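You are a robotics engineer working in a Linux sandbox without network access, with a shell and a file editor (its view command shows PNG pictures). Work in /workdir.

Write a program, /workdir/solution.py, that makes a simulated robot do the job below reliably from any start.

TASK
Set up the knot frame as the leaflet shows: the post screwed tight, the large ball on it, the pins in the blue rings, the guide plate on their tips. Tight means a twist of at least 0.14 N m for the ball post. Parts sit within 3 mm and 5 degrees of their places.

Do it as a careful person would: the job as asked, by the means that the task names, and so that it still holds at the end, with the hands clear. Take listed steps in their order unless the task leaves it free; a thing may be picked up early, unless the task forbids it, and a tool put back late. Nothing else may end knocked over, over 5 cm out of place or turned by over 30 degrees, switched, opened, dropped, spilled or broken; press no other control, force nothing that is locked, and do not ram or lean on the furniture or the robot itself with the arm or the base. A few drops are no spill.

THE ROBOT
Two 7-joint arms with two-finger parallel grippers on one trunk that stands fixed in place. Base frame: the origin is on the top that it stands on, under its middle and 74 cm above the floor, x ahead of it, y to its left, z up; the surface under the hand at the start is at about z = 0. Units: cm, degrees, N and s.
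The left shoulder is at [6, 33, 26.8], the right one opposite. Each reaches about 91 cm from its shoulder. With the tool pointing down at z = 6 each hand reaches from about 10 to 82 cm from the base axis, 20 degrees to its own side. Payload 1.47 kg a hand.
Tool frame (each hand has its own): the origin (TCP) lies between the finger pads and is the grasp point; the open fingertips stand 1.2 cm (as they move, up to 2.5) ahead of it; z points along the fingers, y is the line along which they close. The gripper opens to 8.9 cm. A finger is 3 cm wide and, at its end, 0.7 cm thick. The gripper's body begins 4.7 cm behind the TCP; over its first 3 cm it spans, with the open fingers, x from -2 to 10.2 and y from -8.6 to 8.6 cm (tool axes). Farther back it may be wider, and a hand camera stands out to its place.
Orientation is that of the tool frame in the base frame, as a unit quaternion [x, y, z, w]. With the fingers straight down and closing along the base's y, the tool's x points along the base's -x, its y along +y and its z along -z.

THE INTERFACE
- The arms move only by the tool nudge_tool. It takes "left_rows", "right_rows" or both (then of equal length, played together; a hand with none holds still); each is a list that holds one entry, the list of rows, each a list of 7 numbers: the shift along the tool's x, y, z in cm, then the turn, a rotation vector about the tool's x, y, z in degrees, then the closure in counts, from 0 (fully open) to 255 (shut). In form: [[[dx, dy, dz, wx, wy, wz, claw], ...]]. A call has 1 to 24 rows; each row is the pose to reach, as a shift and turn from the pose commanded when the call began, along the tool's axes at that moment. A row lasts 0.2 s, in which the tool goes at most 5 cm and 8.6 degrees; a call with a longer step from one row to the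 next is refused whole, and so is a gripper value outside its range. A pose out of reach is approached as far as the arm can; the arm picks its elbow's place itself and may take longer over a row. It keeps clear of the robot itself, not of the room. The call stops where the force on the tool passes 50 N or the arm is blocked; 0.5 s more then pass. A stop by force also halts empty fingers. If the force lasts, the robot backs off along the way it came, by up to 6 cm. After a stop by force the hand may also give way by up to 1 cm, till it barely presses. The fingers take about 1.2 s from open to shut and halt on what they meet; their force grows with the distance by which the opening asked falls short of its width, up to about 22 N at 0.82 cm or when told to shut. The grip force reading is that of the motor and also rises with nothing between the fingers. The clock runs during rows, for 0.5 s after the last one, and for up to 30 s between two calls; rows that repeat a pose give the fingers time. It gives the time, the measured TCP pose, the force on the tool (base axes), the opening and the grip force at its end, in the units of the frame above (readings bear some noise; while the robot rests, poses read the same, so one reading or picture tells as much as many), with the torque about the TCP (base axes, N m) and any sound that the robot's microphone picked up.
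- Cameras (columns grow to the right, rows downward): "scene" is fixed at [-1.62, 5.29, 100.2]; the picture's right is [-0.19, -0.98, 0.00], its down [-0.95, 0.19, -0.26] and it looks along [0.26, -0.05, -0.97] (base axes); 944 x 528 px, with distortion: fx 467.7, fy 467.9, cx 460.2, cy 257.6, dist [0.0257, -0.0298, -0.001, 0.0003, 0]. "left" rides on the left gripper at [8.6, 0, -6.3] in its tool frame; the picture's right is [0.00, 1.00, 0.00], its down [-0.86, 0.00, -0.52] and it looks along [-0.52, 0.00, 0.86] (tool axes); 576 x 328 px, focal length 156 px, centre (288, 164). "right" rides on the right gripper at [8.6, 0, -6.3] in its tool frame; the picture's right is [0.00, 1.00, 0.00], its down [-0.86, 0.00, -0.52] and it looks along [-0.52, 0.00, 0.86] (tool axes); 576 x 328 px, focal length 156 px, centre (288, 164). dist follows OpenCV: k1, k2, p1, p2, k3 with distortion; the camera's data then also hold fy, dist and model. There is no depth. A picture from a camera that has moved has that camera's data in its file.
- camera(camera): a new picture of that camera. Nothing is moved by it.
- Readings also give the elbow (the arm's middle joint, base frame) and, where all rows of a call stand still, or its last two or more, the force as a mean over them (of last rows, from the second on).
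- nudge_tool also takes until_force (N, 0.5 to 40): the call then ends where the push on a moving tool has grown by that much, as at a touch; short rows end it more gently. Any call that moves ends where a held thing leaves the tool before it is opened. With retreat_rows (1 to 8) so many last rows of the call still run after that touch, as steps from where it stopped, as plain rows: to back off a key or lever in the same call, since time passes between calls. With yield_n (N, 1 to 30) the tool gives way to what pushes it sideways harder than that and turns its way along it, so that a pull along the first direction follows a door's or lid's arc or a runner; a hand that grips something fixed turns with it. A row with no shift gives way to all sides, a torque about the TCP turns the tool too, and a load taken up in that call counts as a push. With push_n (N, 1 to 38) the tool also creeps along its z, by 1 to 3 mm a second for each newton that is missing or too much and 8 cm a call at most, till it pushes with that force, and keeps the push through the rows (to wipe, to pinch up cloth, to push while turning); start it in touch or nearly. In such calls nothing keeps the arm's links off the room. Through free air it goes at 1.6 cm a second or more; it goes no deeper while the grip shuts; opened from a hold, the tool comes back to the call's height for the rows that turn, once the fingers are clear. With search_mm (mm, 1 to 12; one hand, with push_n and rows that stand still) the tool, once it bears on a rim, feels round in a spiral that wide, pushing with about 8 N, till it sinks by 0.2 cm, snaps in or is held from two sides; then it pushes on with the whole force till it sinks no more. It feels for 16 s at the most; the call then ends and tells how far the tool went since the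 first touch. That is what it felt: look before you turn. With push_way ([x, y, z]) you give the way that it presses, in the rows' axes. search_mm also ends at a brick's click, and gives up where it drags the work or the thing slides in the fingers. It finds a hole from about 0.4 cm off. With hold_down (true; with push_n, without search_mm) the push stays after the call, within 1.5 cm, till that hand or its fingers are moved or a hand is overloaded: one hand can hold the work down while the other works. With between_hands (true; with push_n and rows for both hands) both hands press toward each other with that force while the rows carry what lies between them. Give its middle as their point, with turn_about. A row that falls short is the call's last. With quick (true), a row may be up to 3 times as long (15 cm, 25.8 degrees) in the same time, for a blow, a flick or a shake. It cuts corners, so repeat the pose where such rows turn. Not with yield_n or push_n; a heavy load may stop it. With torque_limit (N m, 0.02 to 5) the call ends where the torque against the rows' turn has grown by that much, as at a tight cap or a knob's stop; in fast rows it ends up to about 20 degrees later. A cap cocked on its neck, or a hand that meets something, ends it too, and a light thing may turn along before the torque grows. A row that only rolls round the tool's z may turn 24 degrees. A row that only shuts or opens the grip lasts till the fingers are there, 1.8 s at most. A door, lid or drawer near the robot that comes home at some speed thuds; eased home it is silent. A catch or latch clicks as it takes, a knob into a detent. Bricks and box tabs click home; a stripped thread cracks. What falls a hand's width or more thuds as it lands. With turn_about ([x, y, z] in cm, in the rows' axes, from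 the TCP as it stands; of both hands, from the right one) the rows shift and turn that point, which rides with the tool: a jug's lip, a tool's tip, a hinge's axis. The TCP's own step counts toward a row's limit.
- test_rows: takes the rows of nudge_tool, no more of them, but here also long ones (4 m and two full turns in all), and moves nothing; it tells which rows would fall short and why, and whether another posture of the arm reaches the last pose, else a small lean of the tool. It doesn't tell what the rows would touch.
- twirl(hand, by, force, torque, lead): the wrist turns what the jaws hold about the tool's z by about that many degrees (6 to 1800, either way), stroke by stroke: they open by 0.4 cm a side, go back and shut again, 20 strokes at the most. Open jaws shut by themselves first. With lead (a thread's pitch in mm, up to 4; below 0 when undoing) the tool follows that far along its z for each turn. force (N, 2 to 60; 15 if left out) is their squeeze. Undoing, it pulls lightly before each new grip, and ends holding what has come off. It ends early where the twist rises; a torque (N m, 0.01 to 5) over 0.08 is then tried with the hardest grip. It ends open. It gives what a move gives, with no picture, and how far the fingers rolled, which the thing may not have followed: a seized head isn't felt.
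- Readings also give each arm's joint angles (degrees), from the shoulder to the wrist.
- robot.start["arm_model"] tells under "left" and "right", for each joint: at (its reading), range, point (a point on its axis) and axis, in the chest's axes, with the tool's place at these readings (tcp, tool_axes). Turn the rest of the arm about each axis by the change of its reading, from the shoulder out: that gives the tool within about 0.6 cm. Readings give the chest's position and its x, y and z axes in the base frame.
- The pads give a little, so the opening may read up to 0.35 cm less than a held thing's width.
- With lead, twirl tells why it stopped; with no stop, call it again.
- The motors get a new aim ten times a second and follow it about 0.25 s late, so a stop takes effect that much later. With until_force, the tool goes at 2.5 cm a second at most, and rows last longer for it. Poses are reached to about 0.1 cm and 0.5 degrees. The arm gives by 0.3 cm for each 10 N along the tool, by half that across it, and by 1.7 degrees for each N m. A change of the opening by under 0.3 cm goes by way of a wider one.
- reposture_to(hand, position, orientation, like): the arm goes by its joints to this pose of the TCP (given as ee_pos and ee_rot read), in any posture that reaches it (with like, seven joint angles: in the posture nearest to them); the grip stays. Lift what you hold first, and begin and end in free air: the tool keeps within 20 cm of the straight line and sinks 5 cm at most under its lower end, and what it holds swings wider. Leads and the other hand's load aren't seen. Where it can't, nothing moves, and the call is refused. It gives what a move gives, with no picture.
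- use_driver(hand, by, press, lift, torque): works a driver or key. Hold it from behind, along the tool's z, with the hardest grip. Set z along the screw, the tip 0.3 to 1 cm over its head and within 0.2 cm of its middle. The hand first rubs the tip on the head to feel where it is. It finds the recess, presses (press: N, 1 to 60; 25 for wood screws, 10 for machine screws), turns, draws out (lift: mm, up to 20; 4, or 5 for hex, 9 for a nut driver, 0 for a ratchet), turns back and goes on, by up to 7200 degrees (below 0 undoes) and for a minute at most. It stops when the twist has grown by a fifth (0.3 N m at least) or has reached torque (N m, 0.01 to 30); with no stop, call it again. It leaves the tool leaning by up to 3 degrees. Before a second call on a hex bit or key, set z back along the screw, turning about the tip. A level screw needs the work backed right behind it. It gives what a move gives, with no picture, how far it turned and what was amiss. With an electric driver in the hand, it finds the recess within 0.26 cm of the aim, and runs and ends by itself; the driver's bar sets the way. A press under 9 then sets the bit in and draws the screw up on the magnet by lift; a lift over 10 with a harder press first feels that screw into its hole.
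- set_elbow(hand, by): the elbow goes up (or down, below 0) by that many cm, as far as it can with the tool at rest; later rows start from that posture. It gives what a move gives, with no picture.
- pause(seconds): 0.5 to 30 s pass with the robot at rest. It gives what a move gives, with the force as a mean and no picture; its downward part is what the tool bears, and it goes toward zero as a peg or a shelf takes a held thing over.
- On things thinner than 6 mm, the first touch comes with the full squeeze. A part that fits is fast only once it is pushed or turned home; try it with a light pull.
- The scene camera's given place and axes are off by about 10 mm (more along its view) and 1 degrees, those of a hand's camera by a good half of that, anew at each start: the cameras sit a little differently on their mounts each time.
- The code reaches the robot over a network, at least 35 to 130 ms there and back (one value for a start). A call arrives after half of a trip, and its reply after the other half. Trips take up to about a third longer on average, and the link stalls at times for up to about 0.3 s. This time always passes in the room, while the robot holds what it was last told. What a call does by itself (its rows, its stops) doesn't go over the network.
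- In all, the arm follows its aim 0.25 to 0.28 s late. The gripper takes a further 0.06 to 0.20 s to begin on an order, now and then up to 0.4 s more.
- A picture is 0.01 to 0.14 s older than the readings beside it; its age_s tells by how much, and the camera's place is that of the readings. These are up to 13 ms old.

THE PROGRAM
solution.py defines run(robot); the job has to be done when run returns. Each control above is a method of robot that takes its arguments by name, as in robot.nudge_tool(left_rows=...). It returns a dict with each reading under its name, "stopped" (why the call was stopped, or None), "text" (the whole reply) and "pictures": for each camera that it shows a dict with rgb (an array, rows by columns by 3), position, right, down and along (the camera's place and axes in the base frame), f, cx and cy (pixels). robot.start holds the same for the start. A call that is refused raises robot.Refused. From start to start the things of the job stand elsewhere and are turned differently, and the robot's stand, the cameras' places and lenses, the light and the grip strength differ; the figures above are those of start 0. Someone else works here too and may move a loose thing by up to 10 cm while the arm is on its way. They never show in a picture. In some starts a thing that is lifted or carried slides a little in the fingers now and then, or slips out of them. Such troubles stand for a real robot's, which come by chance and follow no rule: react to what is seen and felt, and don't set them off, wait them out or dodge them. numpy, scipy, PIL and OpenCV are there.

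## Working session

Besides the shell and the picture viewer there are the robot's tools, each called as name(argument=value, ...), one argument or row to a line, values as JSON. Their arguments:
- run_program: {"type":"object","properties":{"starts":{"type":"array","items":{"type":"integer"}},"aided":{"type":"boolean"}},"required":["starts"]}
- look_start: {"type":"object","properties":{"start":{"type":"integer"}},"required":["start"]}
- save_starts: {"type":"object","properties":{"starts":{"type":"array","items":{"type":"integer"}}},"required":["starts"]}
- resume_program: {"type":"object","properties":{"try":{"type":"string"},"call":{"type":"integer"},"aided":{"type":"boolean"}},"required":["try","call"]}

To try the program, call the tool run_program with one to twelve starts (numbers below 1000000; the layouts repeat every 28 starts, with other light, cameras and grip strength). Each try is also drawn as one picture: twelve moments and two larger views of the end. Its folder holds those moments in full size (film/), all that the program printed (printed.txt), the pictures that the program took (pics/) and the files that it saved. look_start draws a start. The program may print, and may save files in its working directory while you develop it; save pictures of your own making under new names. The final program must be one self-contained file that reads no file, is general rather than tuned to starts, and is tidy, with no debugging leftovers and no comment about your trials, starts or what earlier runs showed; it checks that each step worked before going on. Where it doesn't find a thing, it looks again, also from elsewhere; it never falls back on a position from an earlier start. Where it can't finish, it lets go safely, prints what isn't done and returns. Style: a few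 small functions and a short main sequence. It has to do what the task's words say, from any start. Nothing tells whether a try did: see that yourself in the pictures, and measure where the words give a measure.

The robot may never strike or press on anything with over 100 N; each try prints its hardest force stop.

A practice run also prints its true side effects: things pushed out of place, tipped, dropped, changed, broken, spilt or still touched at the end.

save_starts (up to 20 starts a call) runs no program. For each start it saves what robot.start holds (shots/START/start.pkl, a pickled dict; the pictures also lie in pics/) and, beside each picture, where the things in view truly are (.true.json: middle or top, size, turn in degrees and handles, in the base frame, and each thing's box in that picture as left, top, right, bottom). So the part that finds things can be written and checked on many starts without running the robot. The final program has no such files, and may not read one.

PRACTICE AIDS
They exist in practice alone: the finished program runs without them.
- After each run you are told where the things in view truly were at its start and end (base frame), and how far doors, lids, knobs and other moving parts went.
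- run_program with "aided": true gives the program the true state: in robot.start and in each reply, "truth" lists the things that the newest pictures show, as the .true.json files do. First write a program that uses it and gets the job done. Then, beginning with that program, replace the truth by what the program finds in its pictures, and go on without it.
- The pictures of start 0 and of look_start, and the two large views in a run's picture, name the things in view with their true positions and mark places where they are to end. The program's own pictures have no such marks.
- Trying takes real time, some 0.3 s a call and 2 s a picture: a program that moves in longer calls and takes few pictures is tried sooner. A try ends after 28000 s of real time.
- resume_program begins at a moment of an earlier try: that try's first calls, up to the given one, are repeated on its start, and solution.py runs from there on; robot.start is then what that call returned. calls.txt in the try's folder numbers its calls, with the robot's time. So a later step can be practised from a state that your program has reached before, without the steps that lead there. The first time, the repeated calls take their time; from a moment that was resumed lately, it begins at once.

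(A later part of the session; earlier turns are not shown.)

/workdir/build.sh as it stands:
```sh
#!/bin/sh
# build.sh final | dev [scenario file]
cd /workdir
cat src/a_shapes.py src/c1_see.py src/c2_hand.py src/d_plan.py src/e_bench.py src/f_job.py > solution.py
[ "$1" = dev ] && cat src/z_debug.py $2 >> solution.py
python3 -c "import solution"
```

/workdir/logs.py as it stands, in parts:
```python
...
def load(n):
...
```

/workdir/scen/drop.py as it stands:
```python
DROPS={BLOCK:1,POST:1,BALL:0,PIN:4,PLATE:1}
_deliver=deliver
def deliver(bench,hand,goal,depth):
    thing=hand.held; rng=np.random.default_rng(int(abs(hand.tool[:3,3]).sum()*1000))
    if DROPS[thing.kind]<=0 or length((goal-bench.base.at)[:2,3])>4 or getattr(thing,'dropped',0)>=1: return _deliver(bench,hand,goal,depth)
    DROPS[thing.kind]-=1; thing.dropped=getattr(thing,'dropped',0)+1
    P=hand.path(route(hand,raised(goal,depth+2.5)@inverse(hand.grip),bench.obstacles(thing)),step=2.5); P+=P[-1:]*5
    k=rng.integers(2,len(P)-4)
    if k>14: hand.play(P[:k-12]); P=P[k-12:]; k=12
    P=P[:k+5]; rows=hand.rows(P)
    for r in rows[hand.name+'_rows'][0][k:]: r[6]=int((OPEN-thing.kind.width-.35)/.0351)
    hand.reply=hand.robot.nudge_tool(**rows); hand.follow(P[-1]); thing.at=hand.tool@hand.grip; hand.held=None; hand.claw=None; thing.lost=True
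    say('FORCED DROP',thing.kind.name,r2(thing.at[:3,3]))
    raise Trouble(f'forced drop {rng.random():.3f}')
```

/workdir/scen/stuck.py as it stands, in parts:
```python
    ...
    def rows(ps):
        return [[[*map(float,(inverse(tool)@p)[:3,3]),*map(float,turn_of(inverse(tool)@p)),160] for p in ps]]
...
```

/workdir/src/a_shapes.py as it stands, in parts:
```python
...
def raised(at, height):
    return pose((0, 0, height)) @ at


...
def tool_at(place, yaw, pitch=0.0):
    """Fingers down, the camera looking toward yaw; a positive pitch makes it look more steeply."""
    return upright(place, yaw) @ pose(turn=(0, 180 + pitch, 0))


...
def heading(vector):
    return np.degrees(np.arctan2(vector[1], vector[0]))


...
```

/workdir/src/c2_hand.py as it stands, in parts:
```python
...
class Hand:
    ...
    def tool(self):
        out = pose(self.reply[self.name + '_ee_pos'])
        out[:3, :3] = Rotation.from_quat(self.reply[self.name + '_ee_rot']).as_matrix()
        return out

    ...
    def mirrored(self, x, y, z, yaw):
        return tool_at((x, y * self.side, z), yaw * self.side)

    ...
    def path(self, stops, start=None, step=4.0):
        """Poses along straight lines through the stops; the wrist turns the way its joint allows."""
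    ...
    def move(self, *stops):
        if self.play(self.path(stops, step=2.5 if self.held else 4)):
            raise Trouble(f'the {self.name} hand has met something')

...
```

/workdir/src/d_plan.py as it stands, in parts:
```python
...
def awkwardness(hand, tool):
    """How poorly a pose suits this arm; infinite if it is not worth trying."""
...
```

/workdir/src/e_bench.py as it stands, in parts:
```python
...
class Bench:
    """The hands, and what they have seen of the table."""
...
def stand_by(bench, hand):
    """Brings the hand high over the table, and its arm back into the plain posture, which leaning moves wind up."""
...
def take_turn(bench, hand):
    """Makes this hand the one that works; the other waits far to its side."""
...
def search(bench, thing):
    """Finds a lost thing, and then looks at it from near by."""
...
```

```bash
cd /workdir && cut -c1-230 runs/030_start112/dbg.txt | head -90
```

```text
[78 v12] SURVEY 0.05 0.03 -0.20 -0.09 0.06 0.20 | -0.53 -0.46 0.60 0.26 0.31 0.47 |
    base .03 -.03 -.00 yaw -.0;  rack -.01 -.02 -.00 yaw .1; block -.07 -.07 -.05 yaw .1;  post -.07 .02;  ball -.02 -.01; plate -.02 yaw .4;
[96 v12]   UNWIND right [-112.   49.  154.  133.  -19.   93.   19.] [ 26. -42.  -0. 134.  -0.  88.  -5.] True
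[96 v12] PICK pin block at 12.43 -6.17 1.25 right yaw 179 lean -0,-15 open 8.2 room 0.7 real 77
[118 v17]   ease to 23.30 4.02 2.45 yaw 180 lean -0,-15
[129 v17]     stop 23.62 4.00 4.31 aim 23.59 4.03 4.08 F [-0.4, 0.2, 0.5] gap 5.61 
[129 v17]   ends 0.06 -0.02 0.08
[149 v20]   confirm3 pin block 0.85 moved 0.05 err -0.03 -0.02 -0.06 yaw 0.0
[167 v20] PICK ball post at 21.53 -17.58 1.60 left yaw 105 lean 0,0 open 4.8 room 1.0 real 129
[188 v24]     lost at 21.57 -17.36 17.65 aim 23.29 4.02 10.58 gap 0.0  7 (left hand): the held thing left the tool; the commanded pose is now the measured o
Trouble: the ball post is not in the fingers
[209 v27]   confirm3 pin block 0.86 moved 0.05 err -0.03 -0.01 -0.01 yaw 0.1
[222 v30]   locate ball post True [0.84, 0.85, 0.84, -0.16, 0.0] 18.06 -18.19 1.10 tilt 90 err -0.04 -0.09 0.00 tilt 90.0/90 head -168/-78.0 0.4s
[232 v30]   UNWIND left [-83.  63. 143. 130. -33. 105.  39.] [ 26. -42.  -1. 134.  -0.  88.  -5.] True
[239 v31]     unreachable left 3 18.52 -20.14 8.20 103 [0. 0.]
[239 v31]     unreachable left 2 18.52 -20.14 12.20 103 [0. 0.]
[250 v33]   locate ball post True [0.95, 0.95, 0.95, -0.06, 0.95] 18.07 -18.16 1.10 tilt 90 err -0.03 -0.06 0.00 tilt 90.0/90 head -167/-78.0 0.4s
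[250 v33]     unreachable left 5 17.30 -18.33 3.24 13 [ -0. -30.]
[250 v33]     unreachable left 5 16.86 -18.43 3.24 13 [ -0. -30.]
[250 v33]     unreachable left 4 16.99 -18.40 3.17 -167 [-0. 45.]
[250 v33]     unreachable left 4 16.36 -18.54 3.17 -167 [-0. 45.]
[250 v33]     unreachable left 5 17.30 -18.33 3.24 13 [ -0. -30.]
[250 v33]     unreachable left 5 16.86 -18.43 3.24 13 [ -0. -30.]
[250 v33]     unreachable left 5 17.30 -18.33 3.24 13 [ -0. -30.]
[250 v33]     unreachable left 5 16.86 -18.43 3.24 13 [ -0. -30.]
[250 v33] PICK ball post at 18.07 -18.16 1.10 left yaw 13 lean 0,0 open 4.8 room 2.0 real 190
[265 v34]     signs 0.02 0.00 
[269 v35]     signs 0.02 0.00 
[272 v36]     signs 0.02 0.00 
[276 v37]     unreachable left 3 36.07 21.94 5.26 140 [-0. -0.]
[276 v37]     unreachable left 4 36.07 21.94 5.26 140 [-0. -0.]
[276 v37]     unreachable left 3 36.07 21.94 5.26 140 [-0. -0.]
[276 v37]     unreachable left 4 36.07 21.94 5.26 140 [-0. -0.]
[276 v37]     unreachable left 3 36.07 21.94 5.26 140 [-0. -0.]
[276 v37]     unreachable left 4 36.07 21.94 5.26 140 [-0. -0.]
[276 v37]     unreachable left 3 36.07 21.94 5.26 140 [-0. -0.]
[276 v37]     unreachable left 4 36.07 21.94 5.26 140 [-0. -0.]
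[279 v37]     lost at 18.07 -18.52 13.53 aim 36.07 21.94 5.26 gap 2.18 
Trouble: the left hand does not get where it should
[279 v38]     unreachable left 3 36.06 22.05 5.28 -139 [-0.  0.]
[279 v38]     unreachable left 4 36.06 22.05 5.28 -139 [-0.  0.]
[279 v38]     unreachable left 3 36.06 22.05 5.28 -139 [-0.  0.]
[279 v38]     unreachable left 4 36.06 22.05 5.28 -139 [-0.  0.]
[279 v38]     unreachable left 3 36.06 22.05 5.28 -139 [-0.  0.]
[279 v38]     unreachable left 4 36.06 22.05 5.28 -139 [-0.  0.]
[279 v38]     unreachable left 3 36.06 22.05 5.28 -139 [-0.  0.]
[279 v38]     unreachable left 4 36.06 22.05 5.28 -139 [-0.  0.]
[281 v38]     lost at 18.06 -18.51 13.48 aim 36.06 22.05 5.28 gap 2.18 
Trouble: the left hand does not get where it should
[290 v38]     unreachable left 3 21.33 3.64 8.77 11 [0. 0.]
[290 v38]     unreachable left 3 21.33 3.64 12.77 11 [0. 0.]
[290 v38]     unreachable left 3 23.57 0.31 12.77 11 [-0. -0.]
[290 v38]     unreachable left 3 25.80 -3.01 16.77 11 [-0.  0.]
[306 v41]   confirm3 pin block 0.82 moved 0.04 err -0.03 0.01 -0.04 yaw -0.1
[314 v43]     unreachable left 1 16.16 -18.09 22.00 -7 [-0. -0.]
[314 v43]     unreachable left 1 16.16 -18.09 26.00 -7 [-0. -0.]
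[314 v43]     unreachable left 1 17.73 -14.51 26.00 -4 [-0.  0.]
[319 v44]     signs 0.00 -0.02 
[319 v44]   locate ball post True [0.83, 0.83, 0.83, -0.11, 0.83] 18.11 -18.39 1.10 tilt 90 err 0.01 -0.09 0.00 tilt 90.0/90 head -167/-79.0 0.4s
[329 v44]   UNWIND left [-101.   54.  149.  132.  -25.   97.   26.] [ 26. -42.  -1. 134.  -0.  88.  -5.] True
[336 v45]     unreachable left 3 18.57 -20.34 8.20 103 [-0.  0.]
[336 v45]     unreachable left 2 18.57 -20.34 12.20 103 [-0.  0.]
[336 v45]     unreachable left 2 20.24 -16.64 12.20 106 [-0. -0.]
[336 v45]     unreachable left 2 21.92 -12.93 16.20 109 [0. 0.]
[336 v45]     unreachable left 2 24.46 -7.34 20.20 115 [-0. -0.]
[336 v45]     unreachable left 3 19.78 -17.29 8.20 -147 [-0.  0.]
[336 v45]     unreachable left 2 19.78 -17.29 12.20 -147 [-0.  0.]
[336 v45]     unreachable left 3 22.82 -9.78 16.20 -141 [ 0. -0.]
[336 v45]     unreachable left 3 25.05 -4.12 20.20 -135 [0. 0.]
[336 v45]   locate ball post True [0.66, 0.64, 0.93, 0.53, 0.36, -0.06, 0.93] 18.09 -18.38 1.10 tilt 90 err -0.01 -0.08 0.00 tilt 90.0/90 head -169/-79.0 0.2s
[336 v45]     unreachable left 4 17.32 -18.53 3.24 11 [  0. -30.]
[336 v45]     unreachable left 4 16.88 -18.62 3.24 11 [  0. -30.]
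[336 v45]     unreachable left 5 17.00 -18.60 3.17 -169 [-0. 45.]
[336 v45]     unreachable left 5 16.38 -18.72 3.17 -169 [-0. 45.]
[336 v45]     unreachable left 4 17.32 -18.53 3.24 11 [  0. -30.]
[336 v45]     unreachable left 4 16.88 -18.62 3.24 11 [  0. -30.]
[336 v45]     unreachable left 4 17.32 -18.53 3.24 11 [  0. -30.]
[336 v45]     unreachable left 4 16.88 -18.62 3.24 11 [  0. -30.]
[336 v45] PICK ball post at 18.09 -18.38 1.10 left yaw 11 lean 0,0 open 4.8 room 2.5 real 279
[346 v46]     signs 0.02 0.00 
[353 v48]     signs 0.01 0.00 
[357 v49]     unreachable left 3 35.98 21.98 6.10 70 [ 0. -0.]
[357 v49]     unreachable left 4 35.98 21.98 6.10 70 [ 0. -0.]
[357 v49]     unreachable left 3 35.98 21.98 6.10 70 [ 0. -0.]
[357 v49]     unreachable left 4 35.98 21.98 6.10 70 [ 0. -0.]
[357 v49]     unreachable left 3 35.98 21.98 6.10 70 [ 0. -0.]
[357 v49]     unreachable left 4 35.98 21.98 6.10 70 [ 0. -0.]
[357 v49]     unreachable left 3 35.98 21.98 6.10 70 [ 0. -0.]
[357 v49]     unreachable left 4 35.98 21.98 6.10 70 [ 0. -0.]
[360 v49]     lost at 18.15 -18.35 13.57 aim 35.98 21.98 6.10 gap 2.18 
```

```bash
cd /workdir && grep -h "twirl\|Trouble\|UNWIND\|unreachable" runs/030_start1[1-3][3-9]/dbg.txt runs/030_start132/dbg.txt | cut -c1-200 | head -60
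```

```text
[340 v31]   twirl False None
[384 v31]   twirl True the twist at the wrist rose to the torque asked for
[278 v31]   twirl False None
[322 v31]   twirl True the twist at the wrist rose to the torque asked for
[59 v6]   UNWIND left [-103.   53.  150.  132.  -24.   96.   25.] [ 25. -42.  -0. 134.  -0.  88.  -5.] True
[319 v31]   twirl False None
[362 v31]   twirl True the twist at the wrist rose to the torque asked for
[59 v6]   UNWIND left [-112.   50.  154.  133.  -20.   94.   19.] [ 26. -42.  -1. 134.  -0.  88.  -5.] True
Trouble: the ball post does not lie as it did
[366 v42]   twirl False None
[412 v42]   twirl True the twist at the wrist rose to the torque asked for
[306 v31]   twirl False None
[341 v31]   twirl True the twist at the wrist rose to the torque asked for
[59 v6]   UNWIND left [-105.   52.  151.  132.  -23.   95.   24.] [ 26. -42.  -1. 134.  -0.  88.  -5.] True
Trouble: the pin block is not in the fingers
[359 v41]   twirl False None
[402 v41]   twirl True the twist at the wrist rose to the torque asked for
[103 v12]   UNWIND right [-118.   47.  157.  133.  -16.   92.   15.] [ 26. -42.  -1. 134.  -0.  88.  -5.] True
[168 v20]   UNWIND right [-108.   51.  152.  133.  -21.   95.   22.] [ 26. -42.  -0. 134.  -0.  88.  -5.] True
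Trouble: the ball post does not lie as it did
[208 v27]     unreachable right 1 21.43 29.98 22.00 5 [0. 0.]
[222 v28]   UNWIND right [-96.  56. 147. 132. -28.  99.  30.] [ 25. -42.  -1. 134.  -0.  88.  -5.] True
[229 v29]     unreachable right 3 29.59 34.90 9.20 -109 [ 0. -0.]
[229 v29]     unreachable right 2 29.59 34.90 13.20 -109 [ 0. -0.]
[374 v42]   twirl False None
[418 v42]   twirl True the twist at the wrist rose to the torque asked for
[732 v77]     unreachable right 3 15.47 20.14 2.33 -95 [-0.  0.]
[93 v12]   UNWIND right [-119.   47.  158.  133.  -16.   92.   14.] [ 26. -42.  -1. 134.  -0.  88.  -5.] True
Trouble: the pin block is not in the fingers
Trouble: the ball post does not lie as it did
[407 v52]   twirl False None
[450 v52]   twirl True the twist at the wrist rose to the torque asked for
[129 v17]   UNWIND right [-102.   54.  149.  132.  -25.   96.   26.] [ 26. -42.  -0. 134.  -0.  88.  -5.] True
Trouble: the ball post does not lie as it did
[342 v42]   twirl False None
[395 v42]   twirl True the twist at the wrist rose to the torque asked for
[78 v12]     unreachable right 2 12.19 20.80 3.15 -179 [ -0. -15.]
[78 v12]     unreachable right 2 12.19 20.80 3.15 1 [ 0. 15.]
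[78 v12]     unreachable right 6 28.95 -0.99 13.17 0 [ 0. 30.]
[295 v31]   twirl False None
[347 v31]   twirl True the twist at the wrist rose to the torque asked for
[93 v12]   UNWIND right [-119.   47.  158.  133.  -16.   92.   15.] [ 26. -42.  -1. 134.  -0.  88.  -5.] True
[127 v18]     unreachable right 2 8.68 15.81 8.50 15 [0. 0.]
[127 v18]     unreachable right 1 8.68 15.81 12.50 15 [0. 0.]
[133 v19]     unreachable right 1 13.67 15.38 12.50 -99 [0. 0.]
[133 v19]     unreachable right 1 16.55 12.45 16.50 -103 [0. 0.]
[143 v21]     unreachable right 3 10.88 16.08 3.15 -50 [-0. 15.]
[143 v21]     unreachable right 3 10.67 16.33 2.82 -140 [-0. -0.]
[330 v40]   twirl False None
[384 v40]   twirl True the twist at the wrist rose to the torque asked for
```

```bash
cd /workdir && for s in 113 116 118 123 124 125 128 132 133 138 139; do grep -B3 -A7 "Trouble" runs/030_start$s/dbg.txt | grep -v unreach | sed "s/^/$s /" | cut -c1-200; done | head -120
```

```text
123 [166 v20]   confirm3 pin block 0.89 moved 0.07 err -0.04 0.04 0.00 yaw -0.0
123 [166 v20] PICK ball post at 15.90 -1.98 1.60 right yaw 180 lean 0,0 open 4.8 room 3.0 real 123
123 [177 v22]   confirm1 ball post 0.00 LOST err 5.96 1.07 0.00
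123 Trouble: the ball post does not lie as it did
123 [197 v25]   confirm3 pin block 0.88 moved 0.02 err -0.03 0.03 0.02 yaw 0.0
123 [208 v28]   locate ball post True [0.89, 0.37, 0.89, -0.17, -0.0] 10.01 -3.05 1.60 tilt 0 err 0.01 0.05 -0.00 0.4s
123 [221 v31]   locate ball post True [0.95, 0.95, 0.5, -0.11, 0.95] 10.02 -3.06 1.60 tilt 0 err 0.02 0.04 -0.00 0.4s
123 [221 v31] PICK ball post at 10.02 -3.06 1.60 right yaw -165 lean 0,-30 open 4.8 room 1.3 real 159
123 [249 v36]   grip 0.88 change -0.01 0.01 -0.45 err -0.20 0.01 -0.15 tilt 1.1/0
123 [250 v36]   ease to 28.29 -5.99 5.80 yaw 169 lean 0,-32
123 [255 v36]     stop 29.03 -6.06 8.45 aim 29.08 -6.11 7.68 F [0.0, -0.1, -0.2] gap 2.18 
125     base .04 -.04 yaw -.0;  rack -.02 -.09 yaw -.1; block .03 .08 -.05 yaw .1;  post .06 .09;  ball .10 .01; plate .06 .03 yaw .2;
125 [92 v12] PICK pin block at 20.53 4.88 1.25 right yaw -89 lean 0,-0 open 8.2 room 3.0 real 70
125 [119 v16]     lost at 22.96 -0.23 10.04 aim 28.28 -11.06 10.18 gap 0.0  8 (right hand): the held thing left the tool; the commanded pose is now the measured 
125 Trouble: the pin block is not in the fingers
125 [137 v19]   locate pin block True [0.79, 0.79, 0.79, 0.23, 0.1, 0.17, -0.09, 0.02] 20.63 3.89 1.25 tilt 0 err 0.03 -0.01 -0.05 yaw 0.7 1.2s
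125 [160 v22]   locate pin block True [0.89, 0.89, 0.89, 0.36, 0.16, 0.26, -0.07, 0.89] 20.63 3.93 1.25 tilt 0 err 0.03 0.03 -0.05 yaw 0.3 0.9s
125 [160 v22] PICK pin block at 20.63 3.93 1.25 right yaw -83 lean 0,0 open 8.2 room 3.0 real 108
125 [186 v27]   ease to 28.31 -10.99 2.45 yaw -90 lean 0,-0
125 [197 v27]     stop 28.32 -11.04 4.01 aim 28.28 -11.07 3.74 F [-0.5, 0.4, 1.0] gap 5.57 
125 [197 v27]   ends 0.04 0.03 0.12
125 [217 v30]   confirm3 pin block 0.84 moved 0.06 err 0.03 0.02 0.01 yaw 0.2
128 [168 v20]   UNWIND right [-108.   51.  152.  133.  -21.   95.   22.] [ 26. -42.  -0. 134.  -0.  88.  -5.] True
128 [168 v20] PICK ball post at 23.40 30.26 1.60 right yaw -105 lean 0,0 open 4.8 room 3.0 real 123
128 [179 v22]   confirm1 ball post 0.00 LOST err -5.48 -2.86 0.00
128 Trouble: the ball post does not lie as it did
128 [200 v25]   confirm3 pin block 0.88 moved 0.03 err -0.03 0.01 0.02 yaw 0.2
128 [212 v28]   locate ball post True [0.47, 0.49, 0.5, 0.64, 0.64, 0.64, -0.09, -0.0] 28.94 33.01 1.60 tilt 0 err 0.04 0.01 0.00 0.5s
128 [222 v28]   UNWIND right [-96.  56. 147. 132. -28.  99.  30.] [ 25. -42.  -1. 134.  -0.  88.  -5.] True
128 [239 v31]   locate ball post True [0.44, 0.53, 0.4, 0.4, 0.83, 0.83, -0.09, 0.83] 28.91 33.03 1.60 tilt 0 err 0.01 0.03 0.00 0.5s
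133 [93 v12]   UNWIND right [-119.   47.  158.  133.  -16.   92.   14.] [ 26. -42.  -1. 134.  -0.  88.  -5.] True
133 [93 v12] PICK pin block at 23.71 22.93 1.25 right yaw -138 lean 0,-0 open 8.2 room 3.0 real 68
133 [114 v16]     lost at 28.39 4.10 10.36 aim 28.21 4.04 10.24 gap 0.0  15 (right hand): the held thing left the tool; the commanded pose is now the measured
133 Trouble: the pin block is not in the fingers
133 [131 v19]   locate pin block True [0.58, 0.57, 0.52, 0.21, 0.24, 0.27, -0.05, -0.01] 27.43 7.80 3.19 tilt 24 err -0.07 0.00 0.19 tilt 23.6/11 2.7s
133 [143 v22]   locate pin block True [0.79, 0.73, 0.64, 0.15, 0.1, 0.22, 0.08, 0.84] 27.54 7.80 2.99 tilt 11 err 0.04 -0.00 -0.01 tilt 10.8/11 1.4s
133 [143 v22] PICK pin block at 27.54 7.80 2.99 right yaw -83 lean 3,-15 open 8.2 room 1.2 real 104
133 [170 v27]   ease to 28.30 4.01 2.45 yaw -90 lean -0,-5
133 [180 v27]     stop 28.28 4.00 4.30 aim 28.29 3.96 3.75 F [0.5, -0.2, 0.2] gap 5.64 
133 [180 v27]   ends 0.01 0.02 0.40
133 [201 v30]   confirm3 pin block 0.87 moved 0.04 err 0.03 0.00 -0.03 yaw -0.7
133 [201 v30] PICK ball post at 40.91 -22.41 1.60 right yaw -105 lean 0,0 open 4.8 room 1.8 real 147
133 [216 v32]   confirm1 ball post 0.00 LOST err 8.36 1.72 0.00
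133 Trouble: the ball post does not lie as it did
133 [237 v35]   confirm3 pin block 0.88 moved 0.03 err 0.02 0.02 -0.01 yaw -0.6
133 [249 v38]   locate ball post True [0.35, 0.7, 0.71, -0.16, -0.0] 32.55 -24.09 1.60 tilt 0 err -0.05 0.01 0.00 0.3s
133 [268 v41]   locate ball post True [0.44, 0.35, 0.35, -0.08, 0.84] 32.56 -24.08 1.60 tilt 0 err -0.04 0.02 0.00 0.3s
133 [268 v41] PICK ball post at 32.56 -24.08 1.60 right yaw -150 lean 0,0 open 4.8 room 3.0 real 185
133 [296 v46]   ease to 28.30 4.01 5.80 yaw -111 lean -0,-1
133 [301 v46]     stop 28.26 4.14 8.14 aim 28.29 4.01 7.23 F [-0.7, 0.5, 1.1] gap 2.16 
133 [308 v46]   ends -0.01 -0.08 -0.03
138 [148 v20]   confirm3 pin block 0.86 moved 0.05 err -0.02 -0.03 -0.03 yaw 0.0
138 [148 v20] PICK ball post at 17.47 -10.64 1.60 right yaw -165 lean 0,0 open 4.8 room 3.0 real 113
138 [159 v22]   confirm1 ball post 0.00 LOST err 4.64 -7.06 0.00
138 Trouble: the ball post does not lie as it did
138 [179 v25]   confirm3 pin block 0.87 moved 0.02 err -0.01 -0.03 -0.02 yaw 0.2
138 [191 v28]   locate ball post True [0.79, 0.33, 0.79, 0.62, 0.42, 0.58, -0.2, -0.0] 12.92 -3.46 1.60 tilt 0 err 0.02 0.04 0.00 0.4s
138 [210 v31]   locate ball post True [0.93, 0.93, 0.93, -0.14, 0.93] 12.92 -3.53 1.60 tilt 0 err 0.02 -0.03 0.00 0.3s
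138 [210 v31] PICK ball post at 12.92 -3.53 1.60 right yaw 165 lean 0,-15 open 4.8 room 2.4 real 150
138 [232 v36]   grip 0.91 change -0.01 -0.02 0.00 err -0.16 -0.07 -0.01
138 [234 v36]   ease to 28.30 -0.98 5.80 yaw -172 lean 0,-16
138 [240 v36]   ends -0.11 -0.07 0.01
```

```bash
cd /workdir && cat > scen/reach.py <<'EOF'

def scenario(robot):
    import re
    b=Bench(robot)
    for hand in sorted(b.hands, key=lambda h: h.side * h.tool[1, 3]):
        hand.move(raised(hand.tool, max(0, 33 - hand.tool[2, 3])), hand.mirrored(40, 36, 35, 40))
    h=b.hands[0]; take_turn(b,h); stand_by(b,h)
    out=[]
    for x,y,roll in product((10,14,18,22,26,32),(38,32,26,20,14,8,2,-4,-10,-16,-22,-28,-34),(70,180,290)):
        p=np.array([x,y,0.]); yaw=heading(p-h.shoulder)+roll
        res=[]
        for z0 in (24,14):
            stops=[tool_at((30,y*.6,z0),yaw),tool_at((x,y,z0),yaw),tool_at((x,y,3),yaw)]
            P=h.path(stops); some=[P[i] for i in np.unique(np.linspace(0,len(P)-1,24).round().astype(int))]
            try: t=robot.test_rows(**h.rows(some))['text']
            except robot.Refused as e: t='refused'
            res.append(t)
        out.append((x,y,roll,res,awkwardness(h,tool_at((x,y,3),yaw))))
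    pickle.dump(out,open('reach.pkl','wb'))
EOF
./build.sh dev scen/reach.py
```

```text
(no output)
```

run_program(
  starts=[112],
  aided=true,
)

```text
start 112: the program ran to its end; ended at 73 s after 477 calls; force stops 0; side effects: none; picture: runs/031_start112/film.png
truly, at the start (base frame, cm): pin block middle [12.5, -6.1, 1.3], turned 179.0 degrees; large core ball middle [31.6, 15.1, 1.9], turned 17.0 degrees; frame pin middle [21.5, -9.2, 6.2], turned 90.0 degrees; frame pin middle [25.0, -11.1, 6.2], turned 90.0 degrees; frame pin middle [28.6, -12.9, 6.2], turned 90.0 degrees; frame pin middle [32.1, -14.8, 6.2], turned 90.0 degrees; guide plate middle [10.8, 10.8, 0.5], turned 112.0 degrees; ball post middle [21.6, -17.6, 1.6], turned -79.0 degrees; knot frame leaflet middle [53.9, -1.8, 13.3], turned -90.0 degrees; small core ball middle [35.3, -2.9, 2.1], turned 90.0 degrees; spindle cap middle [38.8, 34.0, 0.9], turned -90.0 degrees; thumb nut middle [32.8, 35.0, 0.8], turned -90.0 degrees; red buckle tongue middle [22.9, 32.2, 0.7], turned -10.0 degrees
truly, at the end (base frame, cm): pin block middle [12.5, -6.1, 1.3], turned 179.0 degrees; large core ball middle [31.6, 15.1, 1.9], turned 17.0 degrees; frame pin middle [21.5, -9.2, 6.2], turned 90.0 degrees; frame pin middle [25.0, -11.1, 6.2], turned 90.0 degrees; frame pin middle [28.6, -12.9, 6.2], turned 90.0 degrees; frame pin middle [32.1, -14.8, 6.2], turned 90.0 degrees; guide plate middle [10.8, 10.8, 0.5], turned 112.0 degrees; ball post middle [21.6, -17.6, 1.6], turned -79.0 degrees; red buckle tongue middle [22.9, 32.2, 0.7], turned -10.0 degrees; thumb nut middle [32.8, 35.0, 0.8], turned -90.0 degrees; spindle cap middle [38.8, 34.0, 0.9], turned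 -90.0 degrees; short post middle [32.1, 43.7, 3.1], turned 96.0 degrees; small core ball middle [35.3, -2.9, 2.1], turned 90.0 degrees; knot frame leaflet middle [53.9, -1.8, 13.3], turned -90.0 degrees; green bobbin middle [40.3, 48.5, 2.2], turned 90.0 degrees
```

```bash
cd /workdir && cat > t51.py <<'EOF'
import pickle,re,collections
R=pickle.load(open('runs/031_start112/reach.pkl','rb'))
print(collections.Counter(re.sub(r'[-\d.]+','',(re.search(r'\(row \d+: ([^;]*)',t) or [0,t[:30]])[1]) for r in R for t in r[3]))
def c(t):
    if 'every row' in t: return '.'
    w=(re.search(r'\(row \d+: ([^;]*)',t) or [0,'?'])[1]
    return 'O' if 'other arm' in w else 'S' if 'itself' in w or 'trunk' in w or 'body' in w else 'J' if 'joint' in w else 'x'
ys=sorted({r[1] for r in R},reverse=True)
print('    ',*[f'{y:>12}' for y in ys])
for x in sorted({r[0] for r in R}):
    print(f'{x:>4}',*[ '%8s %3.0f'%(' '.join(''.join(map(c,r[3])) for r in R if r[:2]==(x,y)),min(99,[r[4] for r in R if r[:2]==(x,y)][1])) for y in ys])
EOF
python3 t51.py; grep -c . runs/031_start112/dbg.txt; tail -3 runs/031_start112/dbg.txt
```

```text
Counter({'every row is in reach': 319, "the arm would meet the robot's body": 61, 'the arm would meet the other arm': 59, 'joint ,  at its end ( is at the shoulder)': 22, 'the arm is stretched': 7})
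               38           32           26           20           14            8            2           -4          -10          -16          -22          -28          -34
  10 SS SS SS  99 SS SS SS  99 SS SS SS  99 SS JJ SS  99 .. .. ..   3 .. .. ..   1 .. SS ..   1 SS .. ..   1 .. .. ..   1 OO OO OO   3 OO OO OO   7 OO OO OO  10 OO OO OO  11
  14 SS SS SS  99 SS SS SS  99 SS SS SS  99 SJ JJ JJ  99 .. .. ..   2 .. .. ..   0 .. .. ..   0 .. .. ..   0 .. .. ..   0 .. .. ..   1 OO OO OO   4 OO OO OO   7 OO OO OO   8
  18 SS SJ SS  99 SS SS SS  99 SS JJ SS  99 .. .. ..   3 .. .. ..   2 .. .. ..   0 .. .. ..   0 .. .. ..   0 .. .. ..   0 .. .. ..   0 OO O. ..   3 OO OO O.   5 OO OO OO   6
  22 JJ JJ JJ  99 JJ JJ JJ  99 .. .. ..   3 .. .. ..   2 .. .. ..   1 .. .. ..   0 .. .. ..   0 .. .. ..   0 .. .. ..   0 .. .. ..   0 .. .. ..   1 O. .. ..   3 OO S. ..   4
  26 .. .. ..   2 .. .. ..   2 .. .. ..   2 .. .. ..   1 .. .. ..   0 .. .. ..   0 .. .. ..   0 .. .. ..   0 .. .. ..   0 .. .. ..   1 .. .. ..   1 .. .. ..   1 x. x. x.   2
  32 .. .. ..   0 .. .. ..   0 .. .. ..   0 .. .. ..   0 .. .. ..   0 .. .. ..   0 .. .. ..   0 .. .. ..   0 .. .. ..   0 .. .. ..   1 .. .. ..   1 .. .. ..   1 xx x. x.   2
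1
real 130
```

```bash
cd /workdir && grep -n "route" src/*.py scen/drop.py | grep -v "^src/z_"
```

```text
src/d_plan.py:127:def routes(hand, goal, obstacles):
src/d_plan.py:157:def route(hand, goal, obstacles):
src/d_plan.py:158:    return next(routes(hand, goal, obstacles), None)
src/e_bench.py:88:    way = next(filter(hand.reaches, islice(routes(hand, goal, obstacles), 8)), None) or route(hand, goal, obstacles)
src/e_bench.py:109:            if awkwardness(hand, goal) < 4 and clearance(goal, OPEN, obstacles) > 1.8 and hand.reaches(way := route(hand, goal, obstacles)):
src/f_job.py:30:        way, end = route(hand, backed(grasp, 10), obstacles), goal @ inverse(thing.at) @ grasp
src/f_job.py:118:        way = route(hand, backed(start, 4), obstacles)
scen/drop.py:7:    P=hand.path(route(hand,raised(goal,depth+2.5)@inverse(hand.grip),bench.obstacles(thing)),step=2.5); P+=P[-1:]*5
```

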